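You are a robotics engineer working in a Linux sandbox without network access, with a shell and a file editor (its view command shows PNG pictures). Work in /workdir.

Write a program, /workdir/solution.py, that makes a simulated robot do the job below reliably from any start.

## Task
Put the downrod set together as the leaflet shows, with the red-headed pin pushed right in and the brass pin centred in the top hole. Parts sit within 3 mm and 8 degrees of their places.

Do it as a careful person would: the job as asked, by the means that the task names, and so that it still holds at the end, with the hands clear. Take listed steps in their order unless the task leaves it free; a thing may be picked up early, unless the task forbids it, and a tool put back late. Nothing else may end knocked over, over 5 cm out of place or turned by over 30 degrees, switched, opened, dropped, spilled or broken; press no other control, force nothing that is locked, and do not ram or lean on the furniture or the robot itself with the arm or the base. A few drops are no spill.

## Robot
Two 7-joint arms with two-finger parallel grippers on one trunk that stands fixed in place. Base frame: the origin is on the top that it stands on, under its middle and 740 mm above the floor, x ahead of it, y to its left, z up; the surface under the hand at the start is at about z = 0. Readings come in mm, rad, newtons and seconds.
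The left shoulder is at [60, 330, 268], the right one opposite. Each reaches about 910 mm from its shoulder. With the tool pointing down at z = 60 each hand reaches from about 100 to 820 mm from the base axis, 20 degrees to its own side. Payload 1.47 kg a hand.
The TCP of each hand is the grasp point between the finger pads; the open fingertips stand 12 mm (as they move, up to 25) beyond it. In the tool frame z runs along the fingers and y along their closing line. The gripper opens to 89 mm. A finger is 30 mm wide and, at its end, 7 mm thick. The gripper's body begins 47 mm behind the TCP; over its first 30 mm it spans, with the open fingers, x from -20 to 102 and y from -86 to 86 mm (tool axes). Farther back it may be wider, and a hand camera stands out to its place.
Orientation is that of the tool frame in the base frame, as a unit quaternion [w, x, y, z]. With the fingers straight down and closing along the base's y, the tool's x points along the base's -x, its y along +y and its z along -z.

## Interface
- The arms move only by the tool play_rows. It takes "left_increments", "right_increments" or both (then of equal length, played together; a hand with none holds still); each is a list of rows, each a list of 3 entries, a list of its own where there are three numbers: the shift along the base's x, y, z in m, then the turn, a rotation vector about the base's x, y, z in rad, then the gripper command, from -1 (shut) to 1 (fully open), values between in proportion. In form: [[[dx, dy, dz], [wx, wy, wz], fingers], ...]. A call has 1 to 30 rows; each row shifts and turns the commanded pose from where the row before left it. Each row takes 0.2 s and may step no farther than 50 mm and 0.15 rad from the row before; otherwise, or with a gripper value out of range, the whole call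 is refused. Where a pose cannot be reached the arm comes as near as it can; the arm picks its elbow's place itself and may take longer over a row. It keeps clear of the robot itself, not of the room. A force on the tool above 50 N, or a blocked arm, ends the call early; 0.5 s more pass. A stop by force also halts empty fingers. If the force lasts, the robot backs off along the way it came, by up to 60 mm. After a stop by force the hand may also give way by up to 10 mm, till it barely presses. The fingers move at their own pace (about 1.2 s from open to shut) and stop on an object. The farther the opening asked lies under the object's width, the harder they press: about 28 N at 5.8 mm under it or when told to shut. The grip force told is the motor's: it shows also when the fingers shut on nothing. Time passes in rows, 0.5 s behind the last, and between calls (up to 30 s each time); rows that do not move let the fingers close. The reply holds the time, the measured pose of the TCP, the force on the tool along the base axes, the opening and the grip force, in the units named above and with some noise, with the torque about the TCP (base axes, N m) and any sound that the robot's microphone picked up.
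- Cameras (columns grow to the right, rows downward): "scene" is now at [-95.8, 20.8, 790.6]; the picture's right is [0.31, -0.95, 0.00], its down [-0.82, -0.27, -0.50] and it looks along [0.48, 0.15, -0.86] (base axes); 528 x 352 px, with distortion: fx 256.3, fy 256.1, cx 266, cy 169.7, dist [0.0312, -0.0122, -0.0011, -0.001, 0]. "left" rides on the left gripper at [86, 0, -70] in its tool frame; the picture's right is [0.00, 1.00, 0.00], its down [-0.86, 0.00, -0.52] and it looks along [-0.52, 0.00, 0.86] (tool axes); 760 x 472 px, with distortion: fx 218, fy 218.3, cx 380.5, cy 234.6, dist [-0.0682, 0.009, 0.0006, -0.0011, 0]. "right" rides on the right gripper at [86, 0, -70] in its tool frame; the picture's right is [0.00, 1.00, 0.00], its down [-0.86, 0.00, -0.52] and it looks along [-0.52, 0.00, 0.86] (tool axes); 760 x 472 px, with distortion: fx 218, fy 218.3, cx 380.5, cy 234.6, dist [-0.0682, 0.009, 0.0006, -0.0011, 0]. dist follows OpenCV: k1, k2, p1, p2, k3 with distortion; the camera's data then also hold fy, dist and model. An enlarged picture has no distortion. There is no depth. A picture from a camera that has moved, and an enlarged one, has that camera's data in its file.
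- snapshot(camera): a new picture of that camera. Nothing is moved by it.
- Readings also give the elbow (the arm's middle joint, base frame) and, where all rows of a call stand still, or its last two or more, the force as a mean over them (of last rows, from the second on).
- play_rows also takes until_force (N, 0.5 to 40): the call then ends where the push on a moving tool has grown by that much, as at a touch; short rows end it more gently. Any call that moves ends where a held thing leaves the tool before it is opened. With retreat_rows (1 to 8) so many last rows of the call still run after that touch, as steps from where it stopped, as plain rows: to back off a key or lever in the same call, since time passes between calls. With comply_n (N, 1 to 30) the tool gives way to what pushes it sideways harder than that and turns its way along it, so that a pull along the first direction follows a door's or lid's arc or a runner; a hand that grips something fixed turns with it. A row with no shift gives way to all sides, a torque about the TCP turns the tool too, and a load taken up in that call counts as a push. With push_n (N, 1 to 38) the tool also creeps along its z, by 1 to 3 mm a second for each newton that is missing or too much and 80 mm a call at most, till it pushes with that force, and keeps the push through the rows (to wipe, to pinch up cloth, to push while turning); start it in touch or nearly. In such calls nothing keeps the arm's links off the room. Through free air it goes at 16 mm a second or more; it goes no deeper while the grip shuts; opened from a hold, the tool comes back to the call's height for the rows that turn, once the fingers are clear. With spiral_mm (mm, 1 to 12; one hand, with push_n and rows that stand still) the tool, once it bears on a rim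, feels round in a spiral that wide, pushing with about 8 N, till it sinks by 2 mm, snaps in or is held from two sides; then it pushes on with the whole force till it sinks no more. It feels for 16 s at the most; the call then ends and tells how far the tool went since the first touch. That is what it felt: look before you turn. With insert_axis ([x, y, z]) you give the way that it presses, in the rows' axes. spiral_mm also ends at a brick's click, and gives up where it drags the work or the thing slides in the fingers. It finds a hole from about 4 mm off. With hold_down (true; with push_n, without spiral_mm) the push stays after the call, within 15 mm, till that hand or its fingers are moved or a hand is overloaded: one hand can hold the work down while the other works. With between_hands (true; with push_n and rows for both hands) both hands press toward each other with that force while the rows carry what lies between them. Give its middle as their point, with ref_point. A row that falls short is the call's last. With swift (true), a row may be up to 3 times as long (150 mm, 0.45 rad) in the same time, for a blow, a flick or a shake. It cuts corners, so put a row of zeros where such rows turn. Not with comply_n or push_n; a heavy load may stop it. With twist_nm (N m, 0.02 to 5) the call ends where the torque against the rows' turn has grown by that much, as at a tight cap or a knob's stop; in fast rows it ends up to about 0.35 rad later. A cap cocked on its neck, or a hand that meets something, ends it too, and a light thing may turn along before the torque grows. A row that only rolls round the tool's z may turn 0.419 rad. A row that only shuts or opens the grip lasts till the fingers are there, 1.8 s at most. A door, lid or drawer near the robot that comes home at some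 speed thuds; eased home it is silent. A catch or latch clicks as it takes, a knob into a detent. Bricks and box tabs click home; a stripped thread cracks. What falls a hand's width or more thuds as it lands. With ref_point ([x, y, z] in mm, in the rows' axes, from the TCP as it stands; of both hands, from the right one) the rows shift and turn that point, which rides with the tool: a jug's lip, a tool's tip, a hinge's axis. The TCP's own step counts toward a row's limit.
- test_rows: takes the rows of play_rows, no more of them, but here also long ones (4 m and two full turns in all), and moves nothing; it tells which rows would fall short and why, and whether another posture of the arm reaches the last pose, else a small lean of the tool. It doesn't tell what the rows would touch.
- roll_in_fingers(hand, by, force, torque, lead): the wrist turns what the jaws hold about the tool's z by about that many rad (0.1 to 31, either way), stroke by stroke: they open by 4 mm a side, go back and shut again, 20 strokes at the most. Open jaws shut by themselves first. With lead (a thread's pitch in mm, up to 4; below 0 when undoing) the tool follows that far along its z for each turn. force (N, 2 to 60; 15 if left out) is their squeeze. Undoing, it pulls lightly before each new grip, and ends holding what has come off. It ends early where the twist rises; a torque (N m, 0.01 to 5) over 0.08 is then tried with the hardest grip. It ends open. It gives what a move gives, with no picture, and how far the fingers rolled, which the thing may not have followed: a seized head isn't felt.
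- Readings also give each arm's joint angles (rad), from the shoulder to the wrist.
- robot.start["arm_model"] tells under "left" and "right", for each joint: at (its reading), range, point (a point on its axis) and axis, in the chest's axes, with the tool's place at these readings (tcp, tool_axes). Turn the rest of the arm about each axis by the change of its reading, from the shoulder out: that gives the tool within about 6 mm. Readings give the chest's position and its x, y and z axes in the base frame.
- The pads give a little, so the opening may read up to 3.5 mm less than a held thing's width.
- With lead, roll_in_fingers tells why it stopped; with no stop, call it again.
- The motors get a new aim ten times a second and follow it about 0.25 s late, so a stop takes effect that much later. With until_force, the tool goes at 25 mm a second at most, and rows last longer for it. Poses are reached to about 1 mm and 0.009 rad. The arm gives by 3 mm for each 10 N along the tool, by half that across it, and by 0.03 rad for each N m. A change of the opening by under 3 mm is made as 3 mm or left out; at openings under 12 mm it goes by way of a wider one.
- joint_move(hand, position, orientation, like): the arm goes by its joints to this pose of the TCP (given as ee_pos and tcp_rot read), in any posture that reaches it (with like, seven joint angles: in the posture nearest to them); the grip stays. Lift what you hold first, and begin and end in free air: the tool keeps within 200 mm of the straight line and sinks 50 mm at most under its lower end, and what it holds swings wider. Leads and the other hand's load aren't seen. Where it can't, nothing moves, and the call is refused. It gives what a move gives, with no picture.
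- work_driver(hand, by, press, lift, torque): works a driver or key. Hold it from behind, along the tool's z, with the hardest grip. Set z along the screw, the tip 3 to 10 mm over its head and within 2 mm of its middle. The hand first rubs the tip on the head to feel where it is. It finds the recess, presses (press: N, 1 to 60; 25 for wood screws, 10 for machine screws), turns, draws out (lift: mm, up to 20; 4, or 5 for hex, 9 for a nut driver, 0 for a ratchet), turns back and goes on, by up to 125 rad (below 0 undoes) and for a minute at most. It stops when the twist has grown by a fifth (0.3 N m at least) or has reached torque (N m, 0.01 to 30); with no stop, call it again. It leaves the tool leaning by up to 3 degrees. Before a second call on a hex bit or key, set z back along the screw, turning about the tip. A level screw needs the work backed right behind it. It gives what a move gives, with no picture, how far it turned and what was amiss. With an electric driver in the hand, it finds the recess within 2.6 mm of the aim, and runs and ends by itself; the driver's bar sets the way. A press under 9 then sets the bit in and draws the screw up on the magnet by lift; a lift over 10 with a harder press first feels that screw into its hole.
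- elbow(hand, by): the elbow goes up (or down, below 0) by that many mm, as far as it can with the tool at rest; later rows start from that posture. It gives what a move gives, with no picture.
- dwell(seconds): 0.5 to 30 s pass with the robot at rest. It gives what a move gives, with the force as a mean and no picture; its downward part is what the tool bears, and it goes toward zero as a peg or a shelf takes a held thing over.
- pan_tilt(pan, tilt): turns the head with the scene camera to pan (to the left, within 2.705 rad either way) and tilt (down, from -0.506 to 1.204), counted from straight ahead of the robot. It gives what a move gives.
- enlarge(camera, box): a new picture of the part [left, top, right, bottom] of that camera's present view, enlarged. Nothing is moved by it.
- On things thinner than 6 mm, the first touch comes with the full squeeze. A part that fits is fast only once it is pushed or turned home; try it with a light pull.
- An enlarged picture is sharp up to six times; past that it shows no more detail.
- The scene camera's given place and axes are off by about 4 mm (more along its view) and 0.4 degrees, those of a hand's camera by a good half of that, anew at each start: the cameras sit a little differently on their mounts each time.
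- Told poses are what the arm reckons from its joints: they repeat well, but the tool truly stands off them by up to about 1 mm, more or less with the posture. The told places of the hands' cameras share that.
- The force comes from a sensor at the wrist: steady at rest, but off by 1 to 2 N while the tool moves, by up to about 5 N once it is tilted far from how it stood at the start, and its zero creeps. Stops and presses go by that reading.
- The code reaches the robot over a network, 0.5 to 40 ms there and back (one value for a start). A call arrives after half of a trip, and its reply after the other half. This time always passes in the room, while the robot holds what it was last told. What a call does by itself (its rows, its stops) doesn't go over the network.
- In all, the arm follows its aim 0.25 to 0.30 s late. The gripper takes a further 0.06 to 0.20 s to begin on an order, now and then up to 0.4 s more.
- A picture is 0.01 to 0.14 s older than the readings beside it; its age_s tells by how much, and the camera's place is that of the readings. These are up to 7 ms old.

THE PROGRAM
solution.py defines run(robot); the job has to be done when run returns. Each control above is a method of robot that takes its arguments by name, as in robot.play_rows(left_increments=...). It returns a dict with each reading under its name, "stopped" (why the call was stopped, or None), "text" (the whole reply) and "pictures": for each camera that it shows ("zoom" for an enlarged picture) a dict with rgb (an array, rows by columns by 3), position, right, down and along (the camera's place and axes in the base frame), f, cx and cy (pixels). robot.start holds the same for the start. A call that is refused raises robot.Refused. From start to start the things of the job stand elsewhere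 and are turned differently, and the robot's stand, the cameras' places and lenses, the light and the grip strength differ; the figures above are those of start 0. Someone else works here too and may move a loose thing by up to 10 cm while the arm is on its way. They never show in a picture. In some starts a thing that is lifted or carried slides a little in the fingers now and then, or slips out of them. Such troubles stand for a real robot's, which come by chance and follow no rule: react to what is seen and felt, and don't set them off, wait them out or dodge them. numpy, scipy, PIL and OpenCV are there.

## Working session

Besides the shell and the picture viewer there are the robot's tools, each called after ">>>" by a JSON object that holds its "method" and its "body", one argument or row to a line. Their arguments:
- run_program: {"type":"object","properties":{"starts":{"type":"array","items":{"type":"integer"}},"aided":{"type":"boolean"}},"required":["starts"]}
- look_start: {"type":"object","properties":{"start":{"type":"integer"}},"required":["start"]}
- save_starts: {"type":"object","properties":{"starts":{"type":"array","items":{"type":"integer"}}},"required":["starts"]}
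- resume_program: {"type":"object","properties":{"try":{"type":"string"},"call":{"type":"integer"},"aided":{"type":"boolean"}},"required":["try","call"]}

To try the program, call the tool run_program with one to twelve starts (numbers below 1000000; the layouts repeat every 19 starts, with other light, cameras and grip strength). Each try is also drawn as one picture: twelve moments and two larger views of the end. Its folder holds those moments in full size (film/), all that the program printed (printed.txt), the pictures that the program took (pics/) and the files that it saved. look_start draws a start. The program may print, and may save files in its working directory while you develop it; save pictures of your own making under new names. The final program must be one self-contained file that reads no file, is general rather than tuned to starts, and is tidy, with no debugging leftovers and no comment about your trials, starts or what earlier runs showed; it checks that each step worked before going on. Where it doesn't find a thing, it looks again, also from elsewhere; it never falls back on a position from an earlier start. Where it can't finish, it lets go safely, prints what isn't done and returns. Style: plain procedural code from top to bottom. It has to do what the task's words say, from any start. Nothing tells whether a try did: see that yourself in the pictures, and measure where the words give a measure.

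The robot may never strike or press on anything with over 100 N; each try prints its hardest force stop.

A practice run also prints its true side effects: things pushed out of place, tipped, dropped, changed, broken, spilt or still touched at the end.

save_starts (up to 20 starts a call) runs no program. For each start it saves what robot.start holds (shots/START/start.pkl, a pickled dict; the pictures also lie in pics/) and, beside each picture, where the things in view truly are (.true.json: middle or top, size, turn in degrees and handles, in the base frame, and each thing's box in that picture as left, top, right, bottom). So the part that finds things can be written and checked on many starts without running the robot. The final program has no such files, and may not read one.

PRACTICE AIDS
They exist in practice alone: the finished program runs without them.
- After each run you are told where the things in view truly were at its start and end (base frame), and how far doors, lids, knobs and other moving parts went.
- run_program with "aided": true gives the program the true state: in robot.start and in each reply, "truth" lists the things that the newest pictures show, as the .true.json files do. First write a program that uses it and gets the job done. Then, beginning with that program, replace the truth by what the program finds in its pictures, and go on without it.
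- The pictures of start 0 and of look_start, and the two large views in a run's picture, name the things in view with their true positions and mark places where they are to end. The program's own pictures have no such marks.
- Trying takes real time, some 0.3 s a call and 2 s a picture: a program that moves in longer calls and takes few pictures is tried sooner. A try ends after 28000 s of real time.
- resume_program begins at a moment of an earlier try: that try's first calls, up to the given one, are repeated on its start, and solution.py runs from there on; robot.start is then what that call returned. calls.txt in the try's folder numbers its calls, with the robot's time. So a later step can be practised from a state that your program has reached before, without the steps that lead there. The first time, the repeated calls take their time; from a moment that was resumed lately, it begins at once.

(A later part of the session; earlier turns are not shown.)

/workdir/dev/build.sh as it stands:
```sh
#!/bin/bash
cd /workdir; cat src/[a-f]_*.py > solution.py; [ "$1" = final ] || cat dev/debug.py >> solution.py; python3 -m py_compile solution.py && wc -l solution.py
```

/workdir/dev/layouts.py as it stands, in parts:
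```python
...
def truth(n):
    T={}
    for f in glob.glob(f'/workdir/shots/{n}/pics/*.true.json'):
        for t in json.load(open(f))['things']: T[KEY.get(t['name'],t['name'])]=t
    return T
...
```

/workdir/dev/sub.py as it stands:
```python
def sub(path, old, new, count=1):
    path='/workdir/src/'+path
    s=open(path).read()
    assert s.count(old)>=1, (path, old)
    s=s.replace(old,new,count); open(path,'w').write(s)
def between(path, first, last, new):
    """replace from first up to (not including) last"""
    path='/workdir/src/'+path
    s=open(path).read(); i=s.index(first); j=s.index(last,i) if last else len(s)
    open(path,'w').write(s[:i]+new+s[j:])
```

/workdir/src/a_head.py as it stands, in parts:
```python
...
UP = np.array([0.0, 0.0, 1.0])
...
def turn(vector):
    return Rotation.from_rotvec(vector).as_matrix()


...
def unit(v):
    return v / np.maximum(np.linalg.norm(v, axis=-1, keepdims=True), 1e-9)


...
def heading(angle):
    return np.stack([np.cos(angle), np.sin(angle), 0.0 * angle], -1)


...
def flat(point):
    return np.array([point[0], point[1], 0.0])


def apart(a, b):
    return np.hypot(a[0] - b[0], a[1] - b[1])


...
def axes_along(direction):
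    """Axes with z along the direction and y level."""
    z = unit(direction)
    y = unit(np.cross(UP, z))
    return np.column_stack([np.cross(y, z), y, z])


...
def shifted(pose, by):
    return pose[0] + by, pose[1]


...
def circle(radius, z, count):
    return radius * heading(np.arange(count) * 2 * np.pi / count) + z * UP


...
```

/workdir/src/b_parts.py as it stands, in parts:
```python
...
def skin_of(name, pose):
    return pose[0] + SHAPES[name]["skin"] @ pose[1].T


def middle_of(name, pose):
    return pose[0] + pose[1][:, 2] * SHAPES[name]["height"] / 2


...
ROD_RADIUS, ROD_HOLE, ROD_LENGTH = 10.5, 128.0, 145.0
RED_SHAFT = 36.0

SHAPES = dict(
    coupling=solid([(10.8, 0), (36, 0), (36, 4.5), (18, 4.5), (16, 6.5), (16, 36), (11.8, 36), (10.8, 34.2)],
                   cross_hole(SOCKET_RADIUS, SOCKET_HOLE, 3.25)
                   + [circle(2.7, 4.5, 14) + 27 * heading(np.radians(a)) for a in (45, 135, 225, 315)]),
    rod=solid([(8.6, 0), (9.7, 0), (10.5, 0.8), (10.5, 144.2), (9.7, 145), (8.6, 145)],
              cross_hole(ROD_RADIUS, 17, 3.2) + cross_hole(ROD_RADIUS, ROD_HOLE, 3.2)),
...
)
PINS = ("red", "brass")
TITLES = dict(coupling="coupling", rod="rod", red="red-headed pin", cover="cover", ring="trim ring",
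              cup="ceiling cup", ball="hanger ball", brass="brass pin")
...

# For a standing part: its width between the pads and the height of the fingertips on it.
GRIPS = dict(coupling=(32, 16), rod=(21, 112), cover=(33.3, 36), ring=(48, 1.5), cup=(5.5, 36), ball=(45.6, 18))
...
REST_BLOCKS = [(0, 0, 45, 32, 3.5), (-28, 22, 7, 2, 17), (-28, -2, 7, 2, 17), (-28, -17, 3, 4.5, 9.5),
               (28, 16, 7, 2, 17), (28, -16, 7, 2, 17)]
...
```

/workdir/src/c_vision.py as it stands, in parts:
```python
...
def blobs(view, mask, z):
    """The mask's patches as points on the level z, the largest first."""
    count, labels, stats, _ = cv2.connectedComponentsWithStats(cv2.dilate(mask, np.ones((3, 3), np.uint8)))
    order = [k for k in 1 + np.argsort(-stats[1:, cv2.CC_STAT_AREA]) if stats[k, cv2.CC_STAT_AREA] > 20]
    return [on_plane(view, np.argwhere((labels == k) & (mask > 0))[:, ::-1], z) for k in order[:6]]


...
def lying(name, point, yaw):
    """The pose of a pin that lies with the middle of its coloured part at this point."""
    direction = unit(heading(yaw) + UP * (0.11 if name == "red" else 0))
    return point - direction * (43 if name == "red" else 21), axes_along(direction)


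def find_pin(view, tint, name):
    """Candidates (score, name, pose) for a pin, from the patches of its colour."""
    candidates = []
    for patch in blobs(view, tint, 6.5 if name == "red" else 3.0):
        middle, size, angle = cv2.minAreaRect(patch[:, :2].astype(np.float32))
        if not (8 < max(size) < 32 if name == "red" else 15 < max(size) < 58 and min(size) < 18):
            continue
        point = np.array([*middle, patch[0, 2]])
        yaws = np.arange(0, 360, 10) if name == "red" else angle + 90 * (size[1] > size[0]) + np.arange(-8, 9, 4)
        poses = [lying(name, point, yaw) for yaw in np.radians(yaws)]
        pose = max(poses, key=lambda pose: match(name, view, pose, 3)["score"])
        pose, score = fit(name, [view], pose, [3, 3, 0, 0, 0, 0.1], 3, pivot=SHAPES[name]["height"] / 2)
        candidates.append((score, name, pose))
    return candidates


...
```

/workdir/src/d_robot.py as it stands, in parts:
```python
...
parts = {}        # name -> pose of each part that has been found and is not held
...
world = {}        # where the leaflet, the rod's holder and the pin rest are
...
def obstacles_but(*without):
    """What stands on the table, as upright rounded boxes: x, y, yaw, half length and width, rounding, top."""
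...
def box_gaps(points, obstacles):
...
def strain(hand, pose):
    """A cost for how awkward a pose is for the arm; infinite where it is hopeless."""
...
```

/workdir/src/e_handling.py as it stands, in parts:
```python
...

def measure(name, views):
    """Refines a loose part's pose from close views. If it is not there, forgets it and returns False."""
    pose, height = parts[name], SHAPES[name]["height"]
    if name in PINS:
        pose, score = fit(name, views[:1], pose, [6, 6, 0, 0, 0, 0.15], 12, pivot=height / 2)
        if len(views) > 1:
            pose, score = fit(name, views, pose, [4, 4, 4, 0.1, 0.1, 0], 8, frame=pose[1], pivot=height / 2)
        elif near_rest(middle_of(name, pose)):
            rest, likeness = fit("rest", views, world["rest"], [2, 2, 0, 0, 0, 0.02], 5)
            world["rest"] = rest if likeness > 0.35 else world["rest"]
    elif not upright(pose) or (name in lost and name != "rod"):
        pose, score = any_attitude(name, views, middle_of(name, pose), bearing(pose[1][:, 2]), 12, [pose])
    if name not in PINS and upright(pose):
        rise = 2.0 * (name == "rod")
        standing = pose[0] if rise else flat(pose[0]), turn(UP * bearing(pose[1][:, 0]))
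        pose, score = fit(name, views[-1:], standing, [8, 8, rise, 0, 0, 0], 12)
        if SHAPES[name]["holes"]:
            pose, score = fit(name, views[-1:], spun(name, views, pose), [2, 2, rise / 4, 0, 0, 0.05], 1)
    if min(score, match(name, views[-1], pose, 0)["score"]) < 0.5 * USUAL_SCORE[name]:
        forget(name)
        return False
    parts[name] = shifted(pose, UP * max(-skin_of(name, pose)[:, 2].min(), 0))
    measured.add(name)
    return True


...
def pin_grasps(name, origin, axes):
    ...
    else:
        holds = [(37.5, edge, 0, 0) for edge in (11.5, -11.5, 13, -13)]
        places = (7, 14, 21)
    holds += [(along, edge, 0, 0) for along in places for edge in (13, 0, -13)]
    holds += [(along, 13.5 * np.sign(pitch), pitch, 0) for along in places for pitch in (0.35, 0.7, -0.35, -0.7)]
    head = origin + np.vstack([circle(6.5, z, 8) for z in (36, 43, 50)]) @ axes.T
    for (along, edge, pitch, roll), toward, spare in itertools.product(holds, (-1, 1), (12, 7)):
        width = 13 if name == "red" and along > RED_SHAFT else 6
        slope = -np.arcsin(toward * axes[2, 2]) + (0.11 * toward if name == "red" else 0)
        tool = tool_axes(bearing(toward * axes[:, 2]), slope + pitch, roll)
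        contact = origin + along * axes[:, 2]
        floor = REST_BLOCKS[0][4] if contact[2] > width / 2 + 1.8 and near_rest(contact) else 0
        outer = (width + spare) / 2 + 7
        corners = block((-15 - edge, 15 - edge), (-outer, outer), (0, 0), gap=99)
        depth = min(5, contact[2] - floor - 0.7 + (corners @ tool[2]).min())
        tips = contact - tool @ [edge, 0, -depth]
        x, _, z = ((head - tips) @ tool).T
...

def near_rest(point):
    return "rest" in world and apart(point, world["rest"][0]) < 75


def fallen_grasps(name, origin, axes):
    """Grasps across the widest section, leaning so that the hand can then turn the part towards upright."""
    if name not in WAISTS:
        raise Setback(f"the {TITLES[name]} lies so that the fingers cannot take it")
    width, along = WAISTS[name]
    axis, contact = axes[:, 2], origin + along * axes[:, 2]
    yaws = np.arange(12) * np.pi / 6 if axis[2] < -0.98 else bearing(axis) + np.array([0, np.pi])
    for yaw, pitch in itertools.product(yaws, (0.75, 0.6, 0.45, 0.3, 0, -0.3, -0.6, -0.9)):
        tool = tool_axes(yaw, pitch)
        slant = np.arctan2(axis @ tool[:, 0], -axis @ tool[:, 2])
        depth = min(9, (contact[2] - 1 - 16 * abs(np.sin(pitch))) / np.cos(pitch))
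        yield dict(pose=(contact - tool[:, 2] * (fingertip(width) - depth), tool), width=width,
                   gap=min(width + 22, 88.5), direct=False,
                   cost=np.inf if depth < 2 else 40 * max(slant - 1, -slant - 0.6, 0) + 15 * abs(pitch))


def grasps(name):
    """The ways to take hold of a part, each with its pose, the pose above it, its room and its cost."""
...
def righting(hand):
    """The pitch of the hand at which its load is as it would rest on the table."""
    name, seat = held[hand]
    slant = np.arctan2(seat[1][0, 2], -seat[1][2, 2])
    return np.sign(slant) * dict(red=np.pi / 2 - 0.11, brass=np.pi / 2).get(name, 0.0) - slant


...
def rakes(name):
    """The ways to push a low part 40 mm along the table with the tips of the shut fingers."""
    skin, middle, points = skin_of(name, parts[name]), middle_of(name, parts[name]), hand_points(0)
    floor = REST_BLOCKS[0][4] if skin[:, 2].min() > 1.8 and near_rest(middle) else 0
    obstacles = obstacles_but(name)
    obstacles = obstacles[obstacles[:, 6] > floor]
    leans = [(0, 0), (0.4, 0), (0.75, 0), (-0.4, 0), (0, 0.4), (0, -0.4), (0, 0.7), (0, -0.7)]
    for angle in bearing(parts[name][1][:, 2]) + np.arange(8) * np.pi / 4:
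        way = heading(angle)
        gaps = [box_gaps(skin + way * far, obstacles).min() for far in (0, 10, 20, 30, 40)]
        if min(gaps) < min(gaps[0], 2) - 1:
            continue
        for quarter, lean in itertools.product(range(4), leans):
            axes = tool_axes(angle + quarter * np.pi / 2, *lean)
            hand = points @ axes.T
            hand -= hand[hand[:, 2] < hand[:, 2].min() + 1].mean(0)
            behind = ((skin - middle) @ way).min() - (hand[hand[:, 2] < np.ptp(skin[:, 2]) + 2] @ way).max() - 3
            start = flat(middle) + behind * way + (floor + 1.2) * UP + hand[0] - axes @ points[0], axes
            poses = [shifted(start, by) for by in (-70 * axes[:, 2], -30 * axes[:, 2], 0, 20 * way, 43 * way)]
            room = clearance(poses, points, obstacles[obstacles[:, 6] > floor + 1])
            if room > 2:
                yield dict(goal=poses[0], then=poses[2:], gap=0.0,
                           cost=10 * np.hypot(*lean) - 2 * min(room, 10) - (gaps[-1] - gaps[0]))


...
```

```bash
cd /workdir && PYTHONPATH=dev python3 - <<'E'
from sub import *
sub('e_handling.py','''def measure(name, views):''','''def near_rest(point):
    return "rest" in world and apart(point, world["rest"][0]) < 75


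def floor_under(name, pose):
    """The height of what a part lies on: the table or the plate of the pin rest."""
    return REST_BLOCKS[0][4] * (skin_of(name, pose)[:, 2].min() > 1.8 and near_rest(middle_of(name, pose)))


def settled(name, pose):
    """The pose without the small errors that leave a part sunk in, or a pin hovering or slightly aslant."""
    for slope in dict(red=(0, RED_SLOPE), brass=(0,)).get(name, ()):
        direction = unit(unit(flat(pose[1][:, 2])) + slope * UP)
        if direction @ pose[1][:, 2] > np.cos(0.045):
            pose = middle_of(name, pose) - direction * SHAPES[name]["height"] / 2, axes_along(direction)
    hover = skin_of(name, pose)[:, 2].min() - floor_under(name, pose) * (name in PINS)
    return shifted(pose, -hover * UP) if hover < 1.5 * (name in PINS) else pose


def measure(name, views):''')
sub('e_handling.py','''shifted(pose, UP * max(-skin_of(name, pose)[:, 2].min(), 0))''','settled(name, pose)')
sub('e_handling.py','''def near_rest(point):
    return "rest" in world and apart(point, world["rest"][0]) < 75


def fallen_grasps''','def fallen_grasps')
sub('e_handling.py','''    floor = REST_BLOCKS[0][4] if skin[:, 2].min() > 1.8 and near_rest(middle) else 0
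    obstacles = obstacles_but(name)
''','''    floor, obstacles = floor_under(name, parts[name]), obstacles_but(name)
''')
sub('b_parts.py','RED_SHAFT = 36.0\n','RED_SHAFT, RED_SLOPE = 36.0, 0.11\n')
sub('c_vision.py','(0.11 if name == "red" else 0)','(RED_SLOPE if name == "red" else 0)')
sub('e_handling.py','(0.11 * toward if name == "red" else 0)','(RED_SLOPE * toward if name == "red" else 0)')
sub('e_handling.py','np.pi / 2 - 0.11','np.pi / 2 - RED_SLOPE')
E
dev/build.sh
cat > dev/t_noise.py <<'E'
import sys; sys.path[:0]=['/workdir','/workdir/dev']
import numpy as np, solution as S
from layouts import truth
rng=np.random.default_rng(0)
for n in range(19):
    T=truth(n)
    if len(T)<9: print(n,'missing',set(list(S.TITLES)+['leaflet'])-set(T))
    for pin in S.PINS:
        if pin not in T: continue
        out=[]
        for trial in range(14):
            S.parts.clear(); S.world.clear()
            for k,t in T.items():
                c=np.array(t['centre'],float); a=np.radians(t['yaw'])
                if k=='leaflet': a+=np.pi/2; S.world['leaflet']=(S.flat(c)-70*S.heading(a),S.turn(S.UP*a))
                elif k in S.PINS:
                    if k=='red' and pin=='brass': continue
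                    slope=0.11 if k=='red' and c[2]<12 else 0
                    ax=S.axes_along(S.heading(a+rng.normal()*0.01)+S.UP*(slope+rng.normal()*0.018)); c=c+rng.normal(size=3)*[0.4,0.4,0.6]
                    S.parts[k]=(c-ax[:,2]*S.SHAPES[k]['height']/2,ax)
                elif k in S.SHAPES and pin=='red' and k not in('coupling',): S.parts[k]=(S.flat(c),S.LEVEL)
            h=S.flat(T['rod']['centre']); S.world['holder']=h; ax=S.turn(S.UP*np.radians(round(T['rod']['yaw']+60)))
            S.world['rest']=(h+ax@[-80,-380,0]+S.flat(rng.normal(size=3)*0.3),ax)
            if pin=='red': del S.parts['rod']
            S.parts[pin]=S.settled(pin,S.parts[pin])
            G=sorted(S.grasps(pin),key=lambda g:g['cost']+min(S.strain(h,g['pose']) for h in S.SIDE))
            out.append((G[0]['room'],G[0]['direct']))
            if trial==2 and min(o[0] for o in out)>12: break
        if min(o[0] for o in out)<12: print(n,pin,np.round(T[pin]['centre'],1),'rooms',np.sort([o[0] for o in out]).round(1).tolist(),'direct',sum(o[1] for o in out))
E
python3 dev/t_noise.py
```

```text
2157 solution.py
0 brass [302.  55.   6.] rooms [6.8, 6.8, 7.0, 7.0, 7.1, 7.7, 7.8, 7.9, 8.3, 8.3, 8.3, 8.4, 8.7, 8.8] direct 14
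2 red [322. 177.   5.] rooms [11.7, 11.7, 12.0, 12.1, 12.2, 12.4, 12.4, 12.4, 12.4, 12.5, 12.5, 12.5, 12.7, 13.0] direct 14
5 brass [271. -46.   6.] rooms [-1.1, 9.8, 9.8, 10.1, 10.2, 10.2, 10.2, 10.2, 10.2, 10.5, 10.5, 10.6, 10.9, 11.0] direct 14
7 red [ 260. -115.    8.] rooms [1.2, 7.5, 7.6, 8.0, 8.0, 8.2, 8.2, 8.3, 8.3, 8.3, 8.4, 8.7, 9.1, 9.2] direct 13
8 missing {'brass'}
9 red [ 262. -124.   16.] rooms [2.8, 3.1, 3.1, 3.2, 3.2, 3.2, 3.4, 3.5, 3.6, 3.7, 3.7, 3.7, 3.7, 3.9] direct 14
13 red [ 188. -163.    5.] rooms [8.1, 8.1, 8.2, 8.3, 8.3, 8.3, 8.4, 8.5, 8.5, 8.6, 8.9, 9.0, 9.2, 9.4] direct 14
14 red [212.  76.  16.] rooms [2.7, 2.8, 2.8, 2.9, 2.9, 3.1, 3.3, 3.5, 3.5, 3.7, 3.8, 3.8, 3.9, 4.1] direct 14
17 red [172. -18.   5.] rooms [8.9, 9.0, 9.0, 9.0, 9.0, 9.1, 9.1, 9.1, 9.1, 9.2, 9.2, 9.3, 9.3, 9.4] direct 14
18 brass [ 332. -117.    6.] rooms [2.6, 2.9, 3.0, 3.5, 3.6, 3.6, 3.7, 3.8, 3.8, 3.9, 4.2, 4.4, 4.4, 4.8] direct 14
```

```bash
cd /workdir && PYTHONPATH=dev python3 - <<'E'
from sub import *
between('e_handling.py','def floor_under(name, pose):','def settled(name, pose):','''def floor_under(name, pose):
    """The height of what a pin lies on: the table or the plate of the pin rest."""
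    skin, (_, _, length, width, plate) = skin_of(name, pose), REST_BLOCKS[0]
    if name not in PINS or not near_rest(middle_of(name, pose)):
        return 0.0
    over_plate = (np.abs((skin - world["rest"][0]) @ world["rest"][1])[:, :2] < [length + 5, width + 5]).all()
    return plate if over_plate or skin[:, 2].min() > plate / 2 else 0.0


''')
sub('e_handling.py','floor_under(name, pose) * (name in PINS)','floor_under(name, pose)')
E
dev/build.sh; python3 dev/t_noise.py; grep -h "take brass\|take red" runs/02[5-9]_*/log.txt runs/03*/log.txt | awk '{print $3, $7}' | tr -d ',' | sort -k2 -n | head -24 | tr '\n' ';'; grep -n "def rake(" -A16 src/e_handling.py; grep -c "rake" runs/0[23]*/log.txt | grep -v ":0"
```

```text
2161 solution.py
0 brass [302.  55.   6.] rooms [6.8, 6.8, 7.0, 7.0, 7.1, 7.7, 7.8, 7.9, 8.3, 8.3, 8.3, 8.4, 8.7, 8.8] direct 14
2 red [322. 177.   5.] rooms [11.7, 11.7, 12.0, 12.1, 12.2, 12.4, 12.4, 12.4, 12.4, 12.5, 12.5, 12.5, 12.7, 13.0] direct 14
5 brass [271. -46.   6.] rooms [-1.1, 9.8, 9.8, 10.1, 10.2, 10.2, 10.2, 10.2, 10.2, 10.5, 10.5, 10.6, 10.9, 11.0] direct 14
7 red [ 260. -115.    8.] rooms [1.2, 7.5, 7.6, 8.0, 8.0, 8.2, 8.2, 8.3, 8.3, 8.3, 8.4, 8.7, 9.1, 9.2] direct 13
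8 missing {'brass'}
9 red [ 262. -124.   16.] rooms [2.8, 3.1, 3.1, 3.2, 3.2, 3.2, 3.4, 3.5, 3.6, 3.7, 3.7, 3.7, 3.7, 3.9] direct 14
13 red [ 188. -163.    5.] rooms [8.1, 8.1, 8.2, 8.3, 8.3, 8.3, 8.4, 8.5, 8.5, 8.6, 8.9, 9.0, 9.2, 9.4] direct 14
14 red [212.  76.  16.] rooms [2.7, 2.8, 2.8, 2.9, 2.9, 3.1, 3.3, 3.5, 3.5, 3.7, 3.8, 3.8, 3.9, 4.1] direct 14
17 red [172. -18.   5.] rooms [8.9, 9.0, 9.0, 9.0, 9.0, 9.1, 9.1, 9.1, 9.1, 9.2, 9.2, 9.3, 9.3, 9.4] direct 14
18 brass [ 332. -117.    6.] rooms [2.6, 2.9, 3.0, 3.5, 3.6, 3.6, 3.7, 3.8, 3.8, 3.9, 4.2, 4.4, 4.4, 4.8] direct 14
brass 1.5;red 2.7;red 3.4;red 3.5;red 3.6;red 3.6;brass 3.7;red 5.5;brass 5.7;red 7.2;red 7.3;red 7.8;brass 8.0;red 8.5;brass 8.6;red 8.6;brass 8.7;red 9.0;red 9.2;red 9.3;red 9.8;red 10.2;red 10.4;red 11.1;484:def rake(robot, name):
485-    """Pushes a pin that the fingers cannot get round out into the open."""
486-    option = first_reached(robot, [dict(way, hand=hand, cost=way["cost"] + strain(hand, way["goal"]) + reluctance(hand))
487-                                   for way in (rakes(name) if name in PINS else []) for hand in SIDE])
488-    if option is None:
489-        raise Setback(f"there is no room to take the {TITLES[name]}")
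490-    hand, (start, _, end) = option["hand"], option["then"]
491-    way_out[hand] = aim[hand]
492-    forget(name)
493-    if feel(robot, hand, start, force=4) or aim[hand][0][2] < start[0][2] + 1.5:
494-        feel(robot, hand, shifted(aim[hand], end[0] - start[0]), force=6, step=3)
495-        way_out[hand] = shifted(aim[hand], option["goal"][0] - start[0] - 0.1 * (end[0] - start[0]))
496-    back_off(robot, hand)
497-
498-
499-def fetch(robot, name, hands=SIDE):
500-    """Gets the part into one of these hands, held so that it can be fitted; returns that hand."""
runs/025_start19/log.txt:3
```

```bash
cd /workdir && PYTHONPATH=dev python3 - <<'E'
from sub import *
between('e_handling.py','def floor_under(name, pose):','def measure(name, views):','''def belly(name, pose):
    """The point on the underside of a lying pin where its weight bears."""
    along, radius = PIN_BELLIES[name]
    return pose[0] + along * pose[1][:, 2] - radius * UP


def floor_under(name, pose):
    """The height of what a pin lies on: the table or the plate of the pin rest."""
    point, (_, _, length, width, plate) = belly(name, pose), REST_BLOCKS[0]
    if not near_rest(point):
        return 0.0
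    x, y, _ = np.abs((point - world["rest"][0]) @ world["rest"][1])
    return plate if (x < length and y < width) or point[2] > 0.6 * plate else 0.0


def settled(name, pose):
    """The pose without the small errors that leave a part sunk in, or a pin hovering or slightly aslant."""
    if name not in PINS:
        return shifted(pose, UP * max(-skin_of(name, pose)[:, 2].min(), 0))
    for slope in (0, RED_SLOPE) if name == "red" else (0,):
        direction = unit(unit(flat(pose[1][:, 2])) + slope * UP)
        if direction @ pose[1][:, 2] > np.cos(0.045):
            pose = middle_of(name, pose) - direction * SHAPES[name]["height"] / 2, axes_along(direction)
    hover = belly(name, pose)[2] - floor_under(name, pose)
    return shifted(pose, -hover * UP) if hover < 1.5 else pose


''')
sub('b_parts.py','PINS = ("red", "brass")\n','PINS = ("red", "brass")\n')
sub('b_parts.py','''# For a standing part:''','''# For a lying pin: how far along it the middle of its coloured part is, and its radius there.
PIN_BELLIES = dict(red=(43, 6.5), brass=(21, 3.0))

# For a standing part:''')
sub('c_vision.py','direction * (43 if name == "red" else 21)','direction * PIN_BELLIES[name][0]')
sub('c_vision.py','blobs(view, tint, 6.5 if name == "red" else 3.0)','blobs(view, tint, PIN_BELLIES[name][1])')
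E
dev/build.sh; python3 dev/t_noise.py
cat > dev/t_rest_mc.py <<'E'
import sys; sys.path[:0]=['/workdir','/workdir/dev']
import numpy as np, solution as S
rng=np.random.default_rng(1)
S.world['leaflet']=(np.array([530,0,0.]),S.LEVEL); S.world['rest']=(np.array([290,-25,0.]),S.LEVEL)
posts=S.obstacles_but()[-5:]
for pin in S.PINS:
    res=[]
    while len(res)<40:
        S.parts.clear()
        p=np.array([290,-25,0])+np.append(rng.uniform(-1,1,2)*[58,45],0); on=abs(p[0]-290)<45 and abs(p[1]+25)<32
        pose=S.lying(pin,p+S.UP*(S.PIN_BELLIES[pin][1]+3.5*on),rng.uniform(0,6.28))
        dense=pose[0]+np.vstack([S.circle(6.5 if pin=='red' and z>36 else 3,z,8) for z in np.arange(1,S.SHAPES[pin]['height'],2)])@pose[1].T
        if S.box_gaps(dense,S.obstacles_but()[-6+on:]).min()<0: continue
        S.parts[pin]=pose
        G=sorted(S.grasps(pin),key=lambda g:g['cost']+min(S.strain(h,g['pose']) for h in S.SIDE))
        res.append((G[0]['room'],max(g['room'] for g in G),len(list(S.rakes(pin))) if G[0]['room']<=1 else -1))
    print(pin,[(round(a,1),round(b,1),c) for a,b,c in res if a<=1])
E
python3 dev/t_rest_mc.py
```

```text
2172 solution.py
0 brass [302.  55.   6.] rooms [6.8, 6.8, 7.0, 7.0, 7.1, 7.7, 7.8, 7.9, 8.3, 8.3, 8.3, 8.4, 8.7, 8.8] direct 14
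2 red [322. 177.   5.] rooms [11.7, 11.8, 12.0, 12.1, 12.2, 12.4, 12.4, 12.4, 12.4, 12.5, 12.5, 12.5, 12.7, 13.0] direct 14
5 brass [271. -46.   6.] rooms [9.8, 9.8, 10.1, 10.2, 10.2, 10.2, 10.2, 10.2, 10.4, 10.5, 10.5, 10.6, 10.9, 11.0] direct 14
7 red [ 260. -115.    8.] rooms [7.5, 7.6, 8.0, 8.0, 8.2, 8.2, 8.3, 8.3, 8.3, 8.4, 8.4, 8.7, 9.1, 9.2] direct 14
8 missing {'brass'}
9 red [ 262. -124.   16.] rooms [2.8, 3.1, 3.1, 3.2, 3.2, 3.2, 3.4, 3.5, 3.6, 3.7, 3.7, 3.7, 3.7, 3.9] direct 14
13 red [ 188. -163.    5.] rooms [7.8, 7.9, 8.0, 8.1, 8.1, 8.2, 8.2, 8.2, 8.3, 8.4, 8.7, 8.7, 9.0, 9.2] direct 14
14 red [212.  76.  16.] rooms [2.7, 2.8, 2.8, 2.9, 2.9, 3.1, 3.3, 3.5, 3.5, 3.7, 3.8, 3.8, 3.9, 4.1] direct 14
17 red [172. -18.   5.] rooms [8.0, 8.1, 8.1, 8.2, 8.2, 8.2, 8.2, 8.2, 8.2, 8.3, 8.3, 8.4, 8.5, 10.0] direct 14
18 brass [ 332. -117.    6.] rooms [2.6, 2.9, 3.0, 3.5, 3.6, 3.6, 3.7, 3.8, 3.8, 3.9, 4.2, 4.4, 4.4, 4.8] direct 14
red []
brass [(np.float64(-1.7), np.float64(-1.3), 0), (np.float64(-2.8), np.float64(-2.5), 12), (np.float64(-0.1), np.float64(0.2), 15), (np.float64(-2.8), np.float64(-2.0), 0)]
```

```bash
cd /workdir && ls && cat dev/build.sh && wc -l src/*.py solution.py
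```

```text
__pycache__
dev
pics
runs
shots
solution.py
src
src_bak_025
src_bak_029
src_v1
start0
#!/bin/bash
cd /workdir; cat src/[a-f]_*.py > solution.py; [ "$1" = final ] || cat dev/debug.py >> solution.py; python3 -m py_compile solution.py && wc -l solution.py
    94 src/a_head.py
   144 src/b_parts.py
   399 src/c_vision.py
   478 src/d_robot.py
   515 src/e_handling.py
   456 src/f_steps.py
  2172 solution.py
  4258 total
```

```bash
cd /workdir && cat src/a_head.py src/b_parts.py
```

```text
"""Puts the downrod set together: coupling, rod, red-headed pin, cover, ring, cup, ball, brass pin.

Lengths are in mm and angles in rad. A pose is a pair (origin, axes) in the base frame. Every part
is a solid of revolution about its z; it is measured by fitting its outline to a hand's picture.
"""
import functools
import itertools

import cv2
import numpy as np
from scipy.optimize import least_squares
from scipy.spatial.transform import Rotation

UP = np.array([0.0, 0.0, 1.0])
LEVEL = np.eye(3)


class Setback(Exception):
    """A step did not work out; the text says what was seen or felt."""


# ---------------------------------------------------------------- geometry

def turn(vector):
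    return Rotation.from_rotvec(vector).as_matrix()


def turn_between(old, new):
    return Rotation.from_matrix(new @ old.T).as_rotvec()


def unit(v):
    return v / np.maximum(np.linalg.norm(v, axis=-1, keepdims=True), 1e-9)


def wrap(angle):
    return (angle + np.pi) % (2 * np.pi) - np.pi


def heading(angle):
    return np.stack([np.cos(angle), np.sin(angle), 0.0 * angle], -1)


def bearing(v):
    return np.arctan2(v[1], v[0])


def flat(point):
    return np.array([point[0], point[1], 0.0])


def apart(a, b):
    return np.hypot(a[0] - b[0], a[1] - b[1])


def align(old, new):
    """The smallest turn that takes one direction to the other."""
    axis = np.cross(old, new)
    return turn(unit(axis) * np.arctan2(np.linalg.norm(axis), old @ new))


def axes_along(direction):
    """Axes with z along the direction and y level."""
    z = unit(direction)
    y = unit(np.cross(UP, z))
    return np.column_stack([np.cross(y, z), y, z])


def compose(outer, inner):
    return outer[0] + outer[1] @ inner[0], outer[1] @ inner[1]


def relative(frame, pose):
    return frame[1].T @ (pose[0] - frame[0]), frame[1].T @ pose[1]


def shifted(pose, by):
    return pose[0] + by, pose[1]


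def unlike(a, b):
    """How far two poses are from each other, a turn counting as it moves a point 60 mm out."""
    return np.linalg.norm(a[0] - b[0]) + 60 * np.linalg.norm(turn_between(a[1], b[1]))


def circle(radius, z, count):
    return radius * heading(np.arange(count) * 2 * np.pi / count) + z * UP


def block(*spans, gap):
    """A grid of points that fills the box with these (low, high) spans."""
    lines = [np.linspace(a, b, int(np.ceil(abs(b - a) / gap)) + 1) for a, b in spans]
    return np.stack(np.meshgrid(*lines, indexing="ij"), -1).reshape(-1, len(spans))


# ---------------------------------------------------------------- the things of the job

def solid(profile, holes=()):
    """A solid of revolution from its (radius, z) profile; holes are the rims of its drillings.

    field tells the distance from it on a 0.2 mm grid of its section; skin is points all over it."""
    profile = np.array(profile, float)
    radius, height = profile.max(0)
    section = np.zeros((int(height * 5) + 300, int(radius * 5) + 150), np.uint8)
    cv2.fillPoly(section, [np.round((profile * 5 + [0, 150]) * 16).astype(np.int32)], 1, shift=4)
    outside, inside = [cv2.distanceTransform(image, cv2.DIST_L2, 5) for image in (1 - section, section)]
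    rims = np.vstack([np.linspace(a, b, int(np.linalg.norm(b - a) / 12) + 1, endpoint=False)
                      for a, b in zip(profile, np.roll(profile, -1, 0))])
    return dict(profile=profile, radius=radius, height=height, holes=list(holes), field=(outside - inside) / 5,
                skin=np.vstack([circle(r, z, 8 + 4 * int(r / 12)) for r, z in rims]))


def gap_to(shape, points):
    """How far points in the solid's own frame are from it, true up to 30 mm; below 0 inside it."""
    rows, columns = shape["field"].shape
    r = np.minimum(np.round(np.hypot(points[..., 0], points[..., 1]) * 5).astype(int), columns - 1)
    return shape["field"][np.clip(np.round(points[..., 2] * 5 + 150).astype(int), 0, rows - 1), r]


def skin_of(name, pose):
    return pose[0] + SHAPES[name]["skin"] @ pose[1].T


def middle_of(name, pose):
    return pose[0] + pose[1][:, 2] * SHAPES[name]["height"] / 2


def upright(pose):
    return pose[1][2, 2] > 0.98


def reversed_pose(name, pose):
    """The pose of the part in the same place with its ends swapped."""
    return pose[0] + SHAPES[name]["height"] * pose[1][:, 2], pose[1] @ turn([np.pi, 0, 0])


def cross_hole(wall, z, radius):
    y, dz, _ = circle(radius, 0, 20).T
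    return [np.column_stack([side * np.sqrt(wall ** 2 - y ** 2), y, z + dz]) for side in (1, -1)]


SOCKET_FLOOR, SOCKET_RADIUS, SOCKET_HOLE, SOCKET_TOP = 5.0, 16.0, 22.0, 36.0
ROD_RADIUS, ROD_HOLE, ROD_LENGTH = 10.5, 128.0, 145.0
RED_SHAFT, RED_SLOPE = 36.0, 0.11

SHAPES = dict(
    coupling=solid([(10.8, 0), (36, 0), (36, 4.5), (18, 4.5), (16, 6.5), (16, 36), (11.8, 36), (10.8, 34.2)],
                   cross_hole(SOCKET_RADIUS, SOCKET_HOLE, 3.25)
                   + [circle(2.7, 4.5, 14) + 27 * heading(np.radians(a)) for a in (45, 135, 225, 315)]),
    rod=solid([(8.6, 0), (9.7, 0), (10.5, 0.8), (10.5, 144.2), (9.7, 145), (8.6, 145)],
              cross_hole(ROD_RADIUS, 17, 3.2) + cross_hole(ROD_RADIUS, ROD_HOLE, 3.2)),
    red=solid([(0, 0), (1.2, 0), (3, 2.8), (3, 36), (6.5, 36), (6.5, 49), (5.7, 50), (0, 50)]),
    cover=solid([(38, 0), (40, 0), (40, 22), (37, 26), (28, 32), (16.7, 35), (16.7, 45.2), (15.9, 46),
                 (10.9, 46), (10.9, 32), (38, 22)]),
    ring=solid([(11.9, 0), (23.4, 0), (24, 0.6), (24, 10.4), (23.4, 11), (11.9, 11), (10.95, 9.9), (10.95, 1)]),
    cup=solid([(11.2, 0), (22, 0), (28, 4), (32, 8), (40, 18), (46.4, 29), (49.3, 39), (50, 46), (48.4, 46),
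               (47.5, 39), (44.5, 29), (38.5, 18.5), (31, 9), (27, 5), (22, 2.5), (11.2, 1.6)]),
    ball=solid([(12, 0), (15.5, 0), (19, 5), (21.2, 11), (22.5, 17), (23, 23), (23, 29), (22, 30), (12, 30),
                (11, 29), (11, 1)]),
    brass=solid([(0, 0), (1.2, 0), (3, 2.8), (3, 39.2), (1.2, 42), (0, 42)]),
)
PINS = ("red", "brass")
TITLES = dict(coupling="coupling", rod="rod", red="red-headed pin", cover="cover", ring="trim ring",
              cup="ceiling cup", ball="hanger ball", brass="brass pin")

# How high each part's lower face lies on the finished set.
SEATS = dict(cover=6.0, ring=52.4, cup=63.4, ball=66.0)

# A pin's hole: its height, the radius of its wall and how far past its middle the pin's tip belongs.
# The pin, in about this hold, starts lead before the wall and aim over the hole, with the hand at one of these rolls.
PIN_HOLES = dict(
    red=dict(height=SOCKET_HOLE, wall=SOCKET_RADIUS, home=RED_SHAFT - SOCKET_RADIUS, lead=20, aim=-1.0,
             hold=(np.array([54, 0, 20.5]), turn([0, -np.pi / 2, 0])), rolls=(0.6, -0.6, 0.8, -0.8)),
    brass=dict(height=SOCKET_FLOOR + ROD_HOLE, wall=ROD_RADIUS, home=SHAPES["brass"]["height"] / 2, lead=45, aim=0.4,
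               hold=(np.array([49, 0, 22.5]), turn([0, -np.pi / 2, 0])), rolls=(0.0, 0.3, -0.3)),
)

# For a lying pin: how far along it the middle of its coloured part is, and its radius there.
PIN_BELLIES = dict(red=(43, 6.5), brass=(21, 3.0))

# For a standing part: its width between the pads and the height of the fingertips on it.
GRIPS = dict(coupling=(32, 16), rod=(21, 112), cover=(33.3, 36), ring=(48, 1.5), cup=(5.5, 36), ball=(45.6, 18))
CUP_WALL = 46.5

# For a part that has fallen over: its width where it is widest, and how far along its z that is.
WAISTS = dict(coupling=(72, 2.5), rod=(21, 110), cover=(80, 11), ring=(48, 5.5), ball=(45.6, 24))

# The pin rest, a plate with five posts: x, y, half length, half width and height of each.
REST_BLOCKS = [(0, 0, 45, 32, 3.5), (-28, 22, 7, 2, 17), (-28, -2, 7, 2, 17), (-28, -17, 3, 4.5, 9.5),
               (28, 16, 7, 2, 17), (28, -16, 7, 2, 17)]


def wire_frame(blocks):
    """A thing known by the edges of its upright blocks, all but the first standing on the first."""
    lines, floor = [], blocks[0][4]
    for x, y, length, width, height in blocks:
        corners = [np.array([x + i * length, y + j * width, floor]) for i, j in ((1, 1), (1, -1), (-1, -1), (-1, 1))]
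        lines += zip(corners, np.roll(corners, 1, 0))
        lines += [(corner, flat(corner) + height * UP) for corner in corners if height > floor]
    points = [np.linspace(a, b, int(np.linalg.norm(b - a) / 2) + 2)[1:-1] for a, b in lines]
    tangents = [np.tile(unit(b - a), (len(line), 1)) for (a, b), line in zip(lines, points)]
    return dict(wires=(np.vstack(points), np.vstack(tangents)))


SHAPES["rest"] = wire_frame(REST_BLOCKS)

# What tells a standing part from above: level circles (radius, z) that are rims, and those of its colour.
SIGNS = dict(
    coupling=dict(rims=[(36, 4), (16, 36), (11, 36)], colour="pale", faces=[(22, 4), (32, 4)]),
    rod=dict(rims=[(10.5, 145)], colour="dark", faces=[(7, 50), (7, 80), (7, 110), (7, 140)]),
    cover=dict(rims=[(40, 2), (40, 22), (16.7, 46), (11, 46)], colour="dark", faces=[(24, 33), (34, 24)]),
    ring=dict(rims=[(24, 11), (11, 11)], colour="gold", faces=[(17.5, 11)]),
    cup=dict(rims=[(50, 46), (11.2, 1)], colour="dark", faces=[(44, 46), (30, 30)]),
    ball=dict(rims=[(23, 30), (11, 30)], colour="dark", faces=[(17, 30)]),
)

USUAL_SCORE = dict(coupling=0.58, rod=0.75, red=0.58, cover=0.7, ring=0.8, cup=0.76, ball=0.82, brass=0.74)

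# The leaflet is a sloping board; this is how dark its print is, coarsely.
LEAFLET_WIDTH, LEAFLET_FACE, LEAFLET_DEPTH, LEAFLET_SLOPE = 420.0, 300.0, 193.0, np.radians(62)
LEAFLET_PRINT = (
    ".+++++++++.+++..............",
    ".....++....++....+..+++...+.",
    "....+++....+....++..+#+..++.",
    "........#....+.....+....#+..",
    "..+#....#....#.....#...+##..",
    ".+##++..#....#....###...#+..",
    ".+++++..#....#+...###..+##+.",
    "........++..++++..+++.+####.",
    "++..##+..+##+.+++..+..+++++.",
    "...+.....+++..+..+###+......",
    ".+###..+##..+##+.#####+####.",
    "..##+.+###+.####.+###+#####+",
    "..+#...+##...##+.+###++####.",
    "..##+..###..+##+.####+.+##..",
    "..+++..+++..+++++.+++....+++",
)
```

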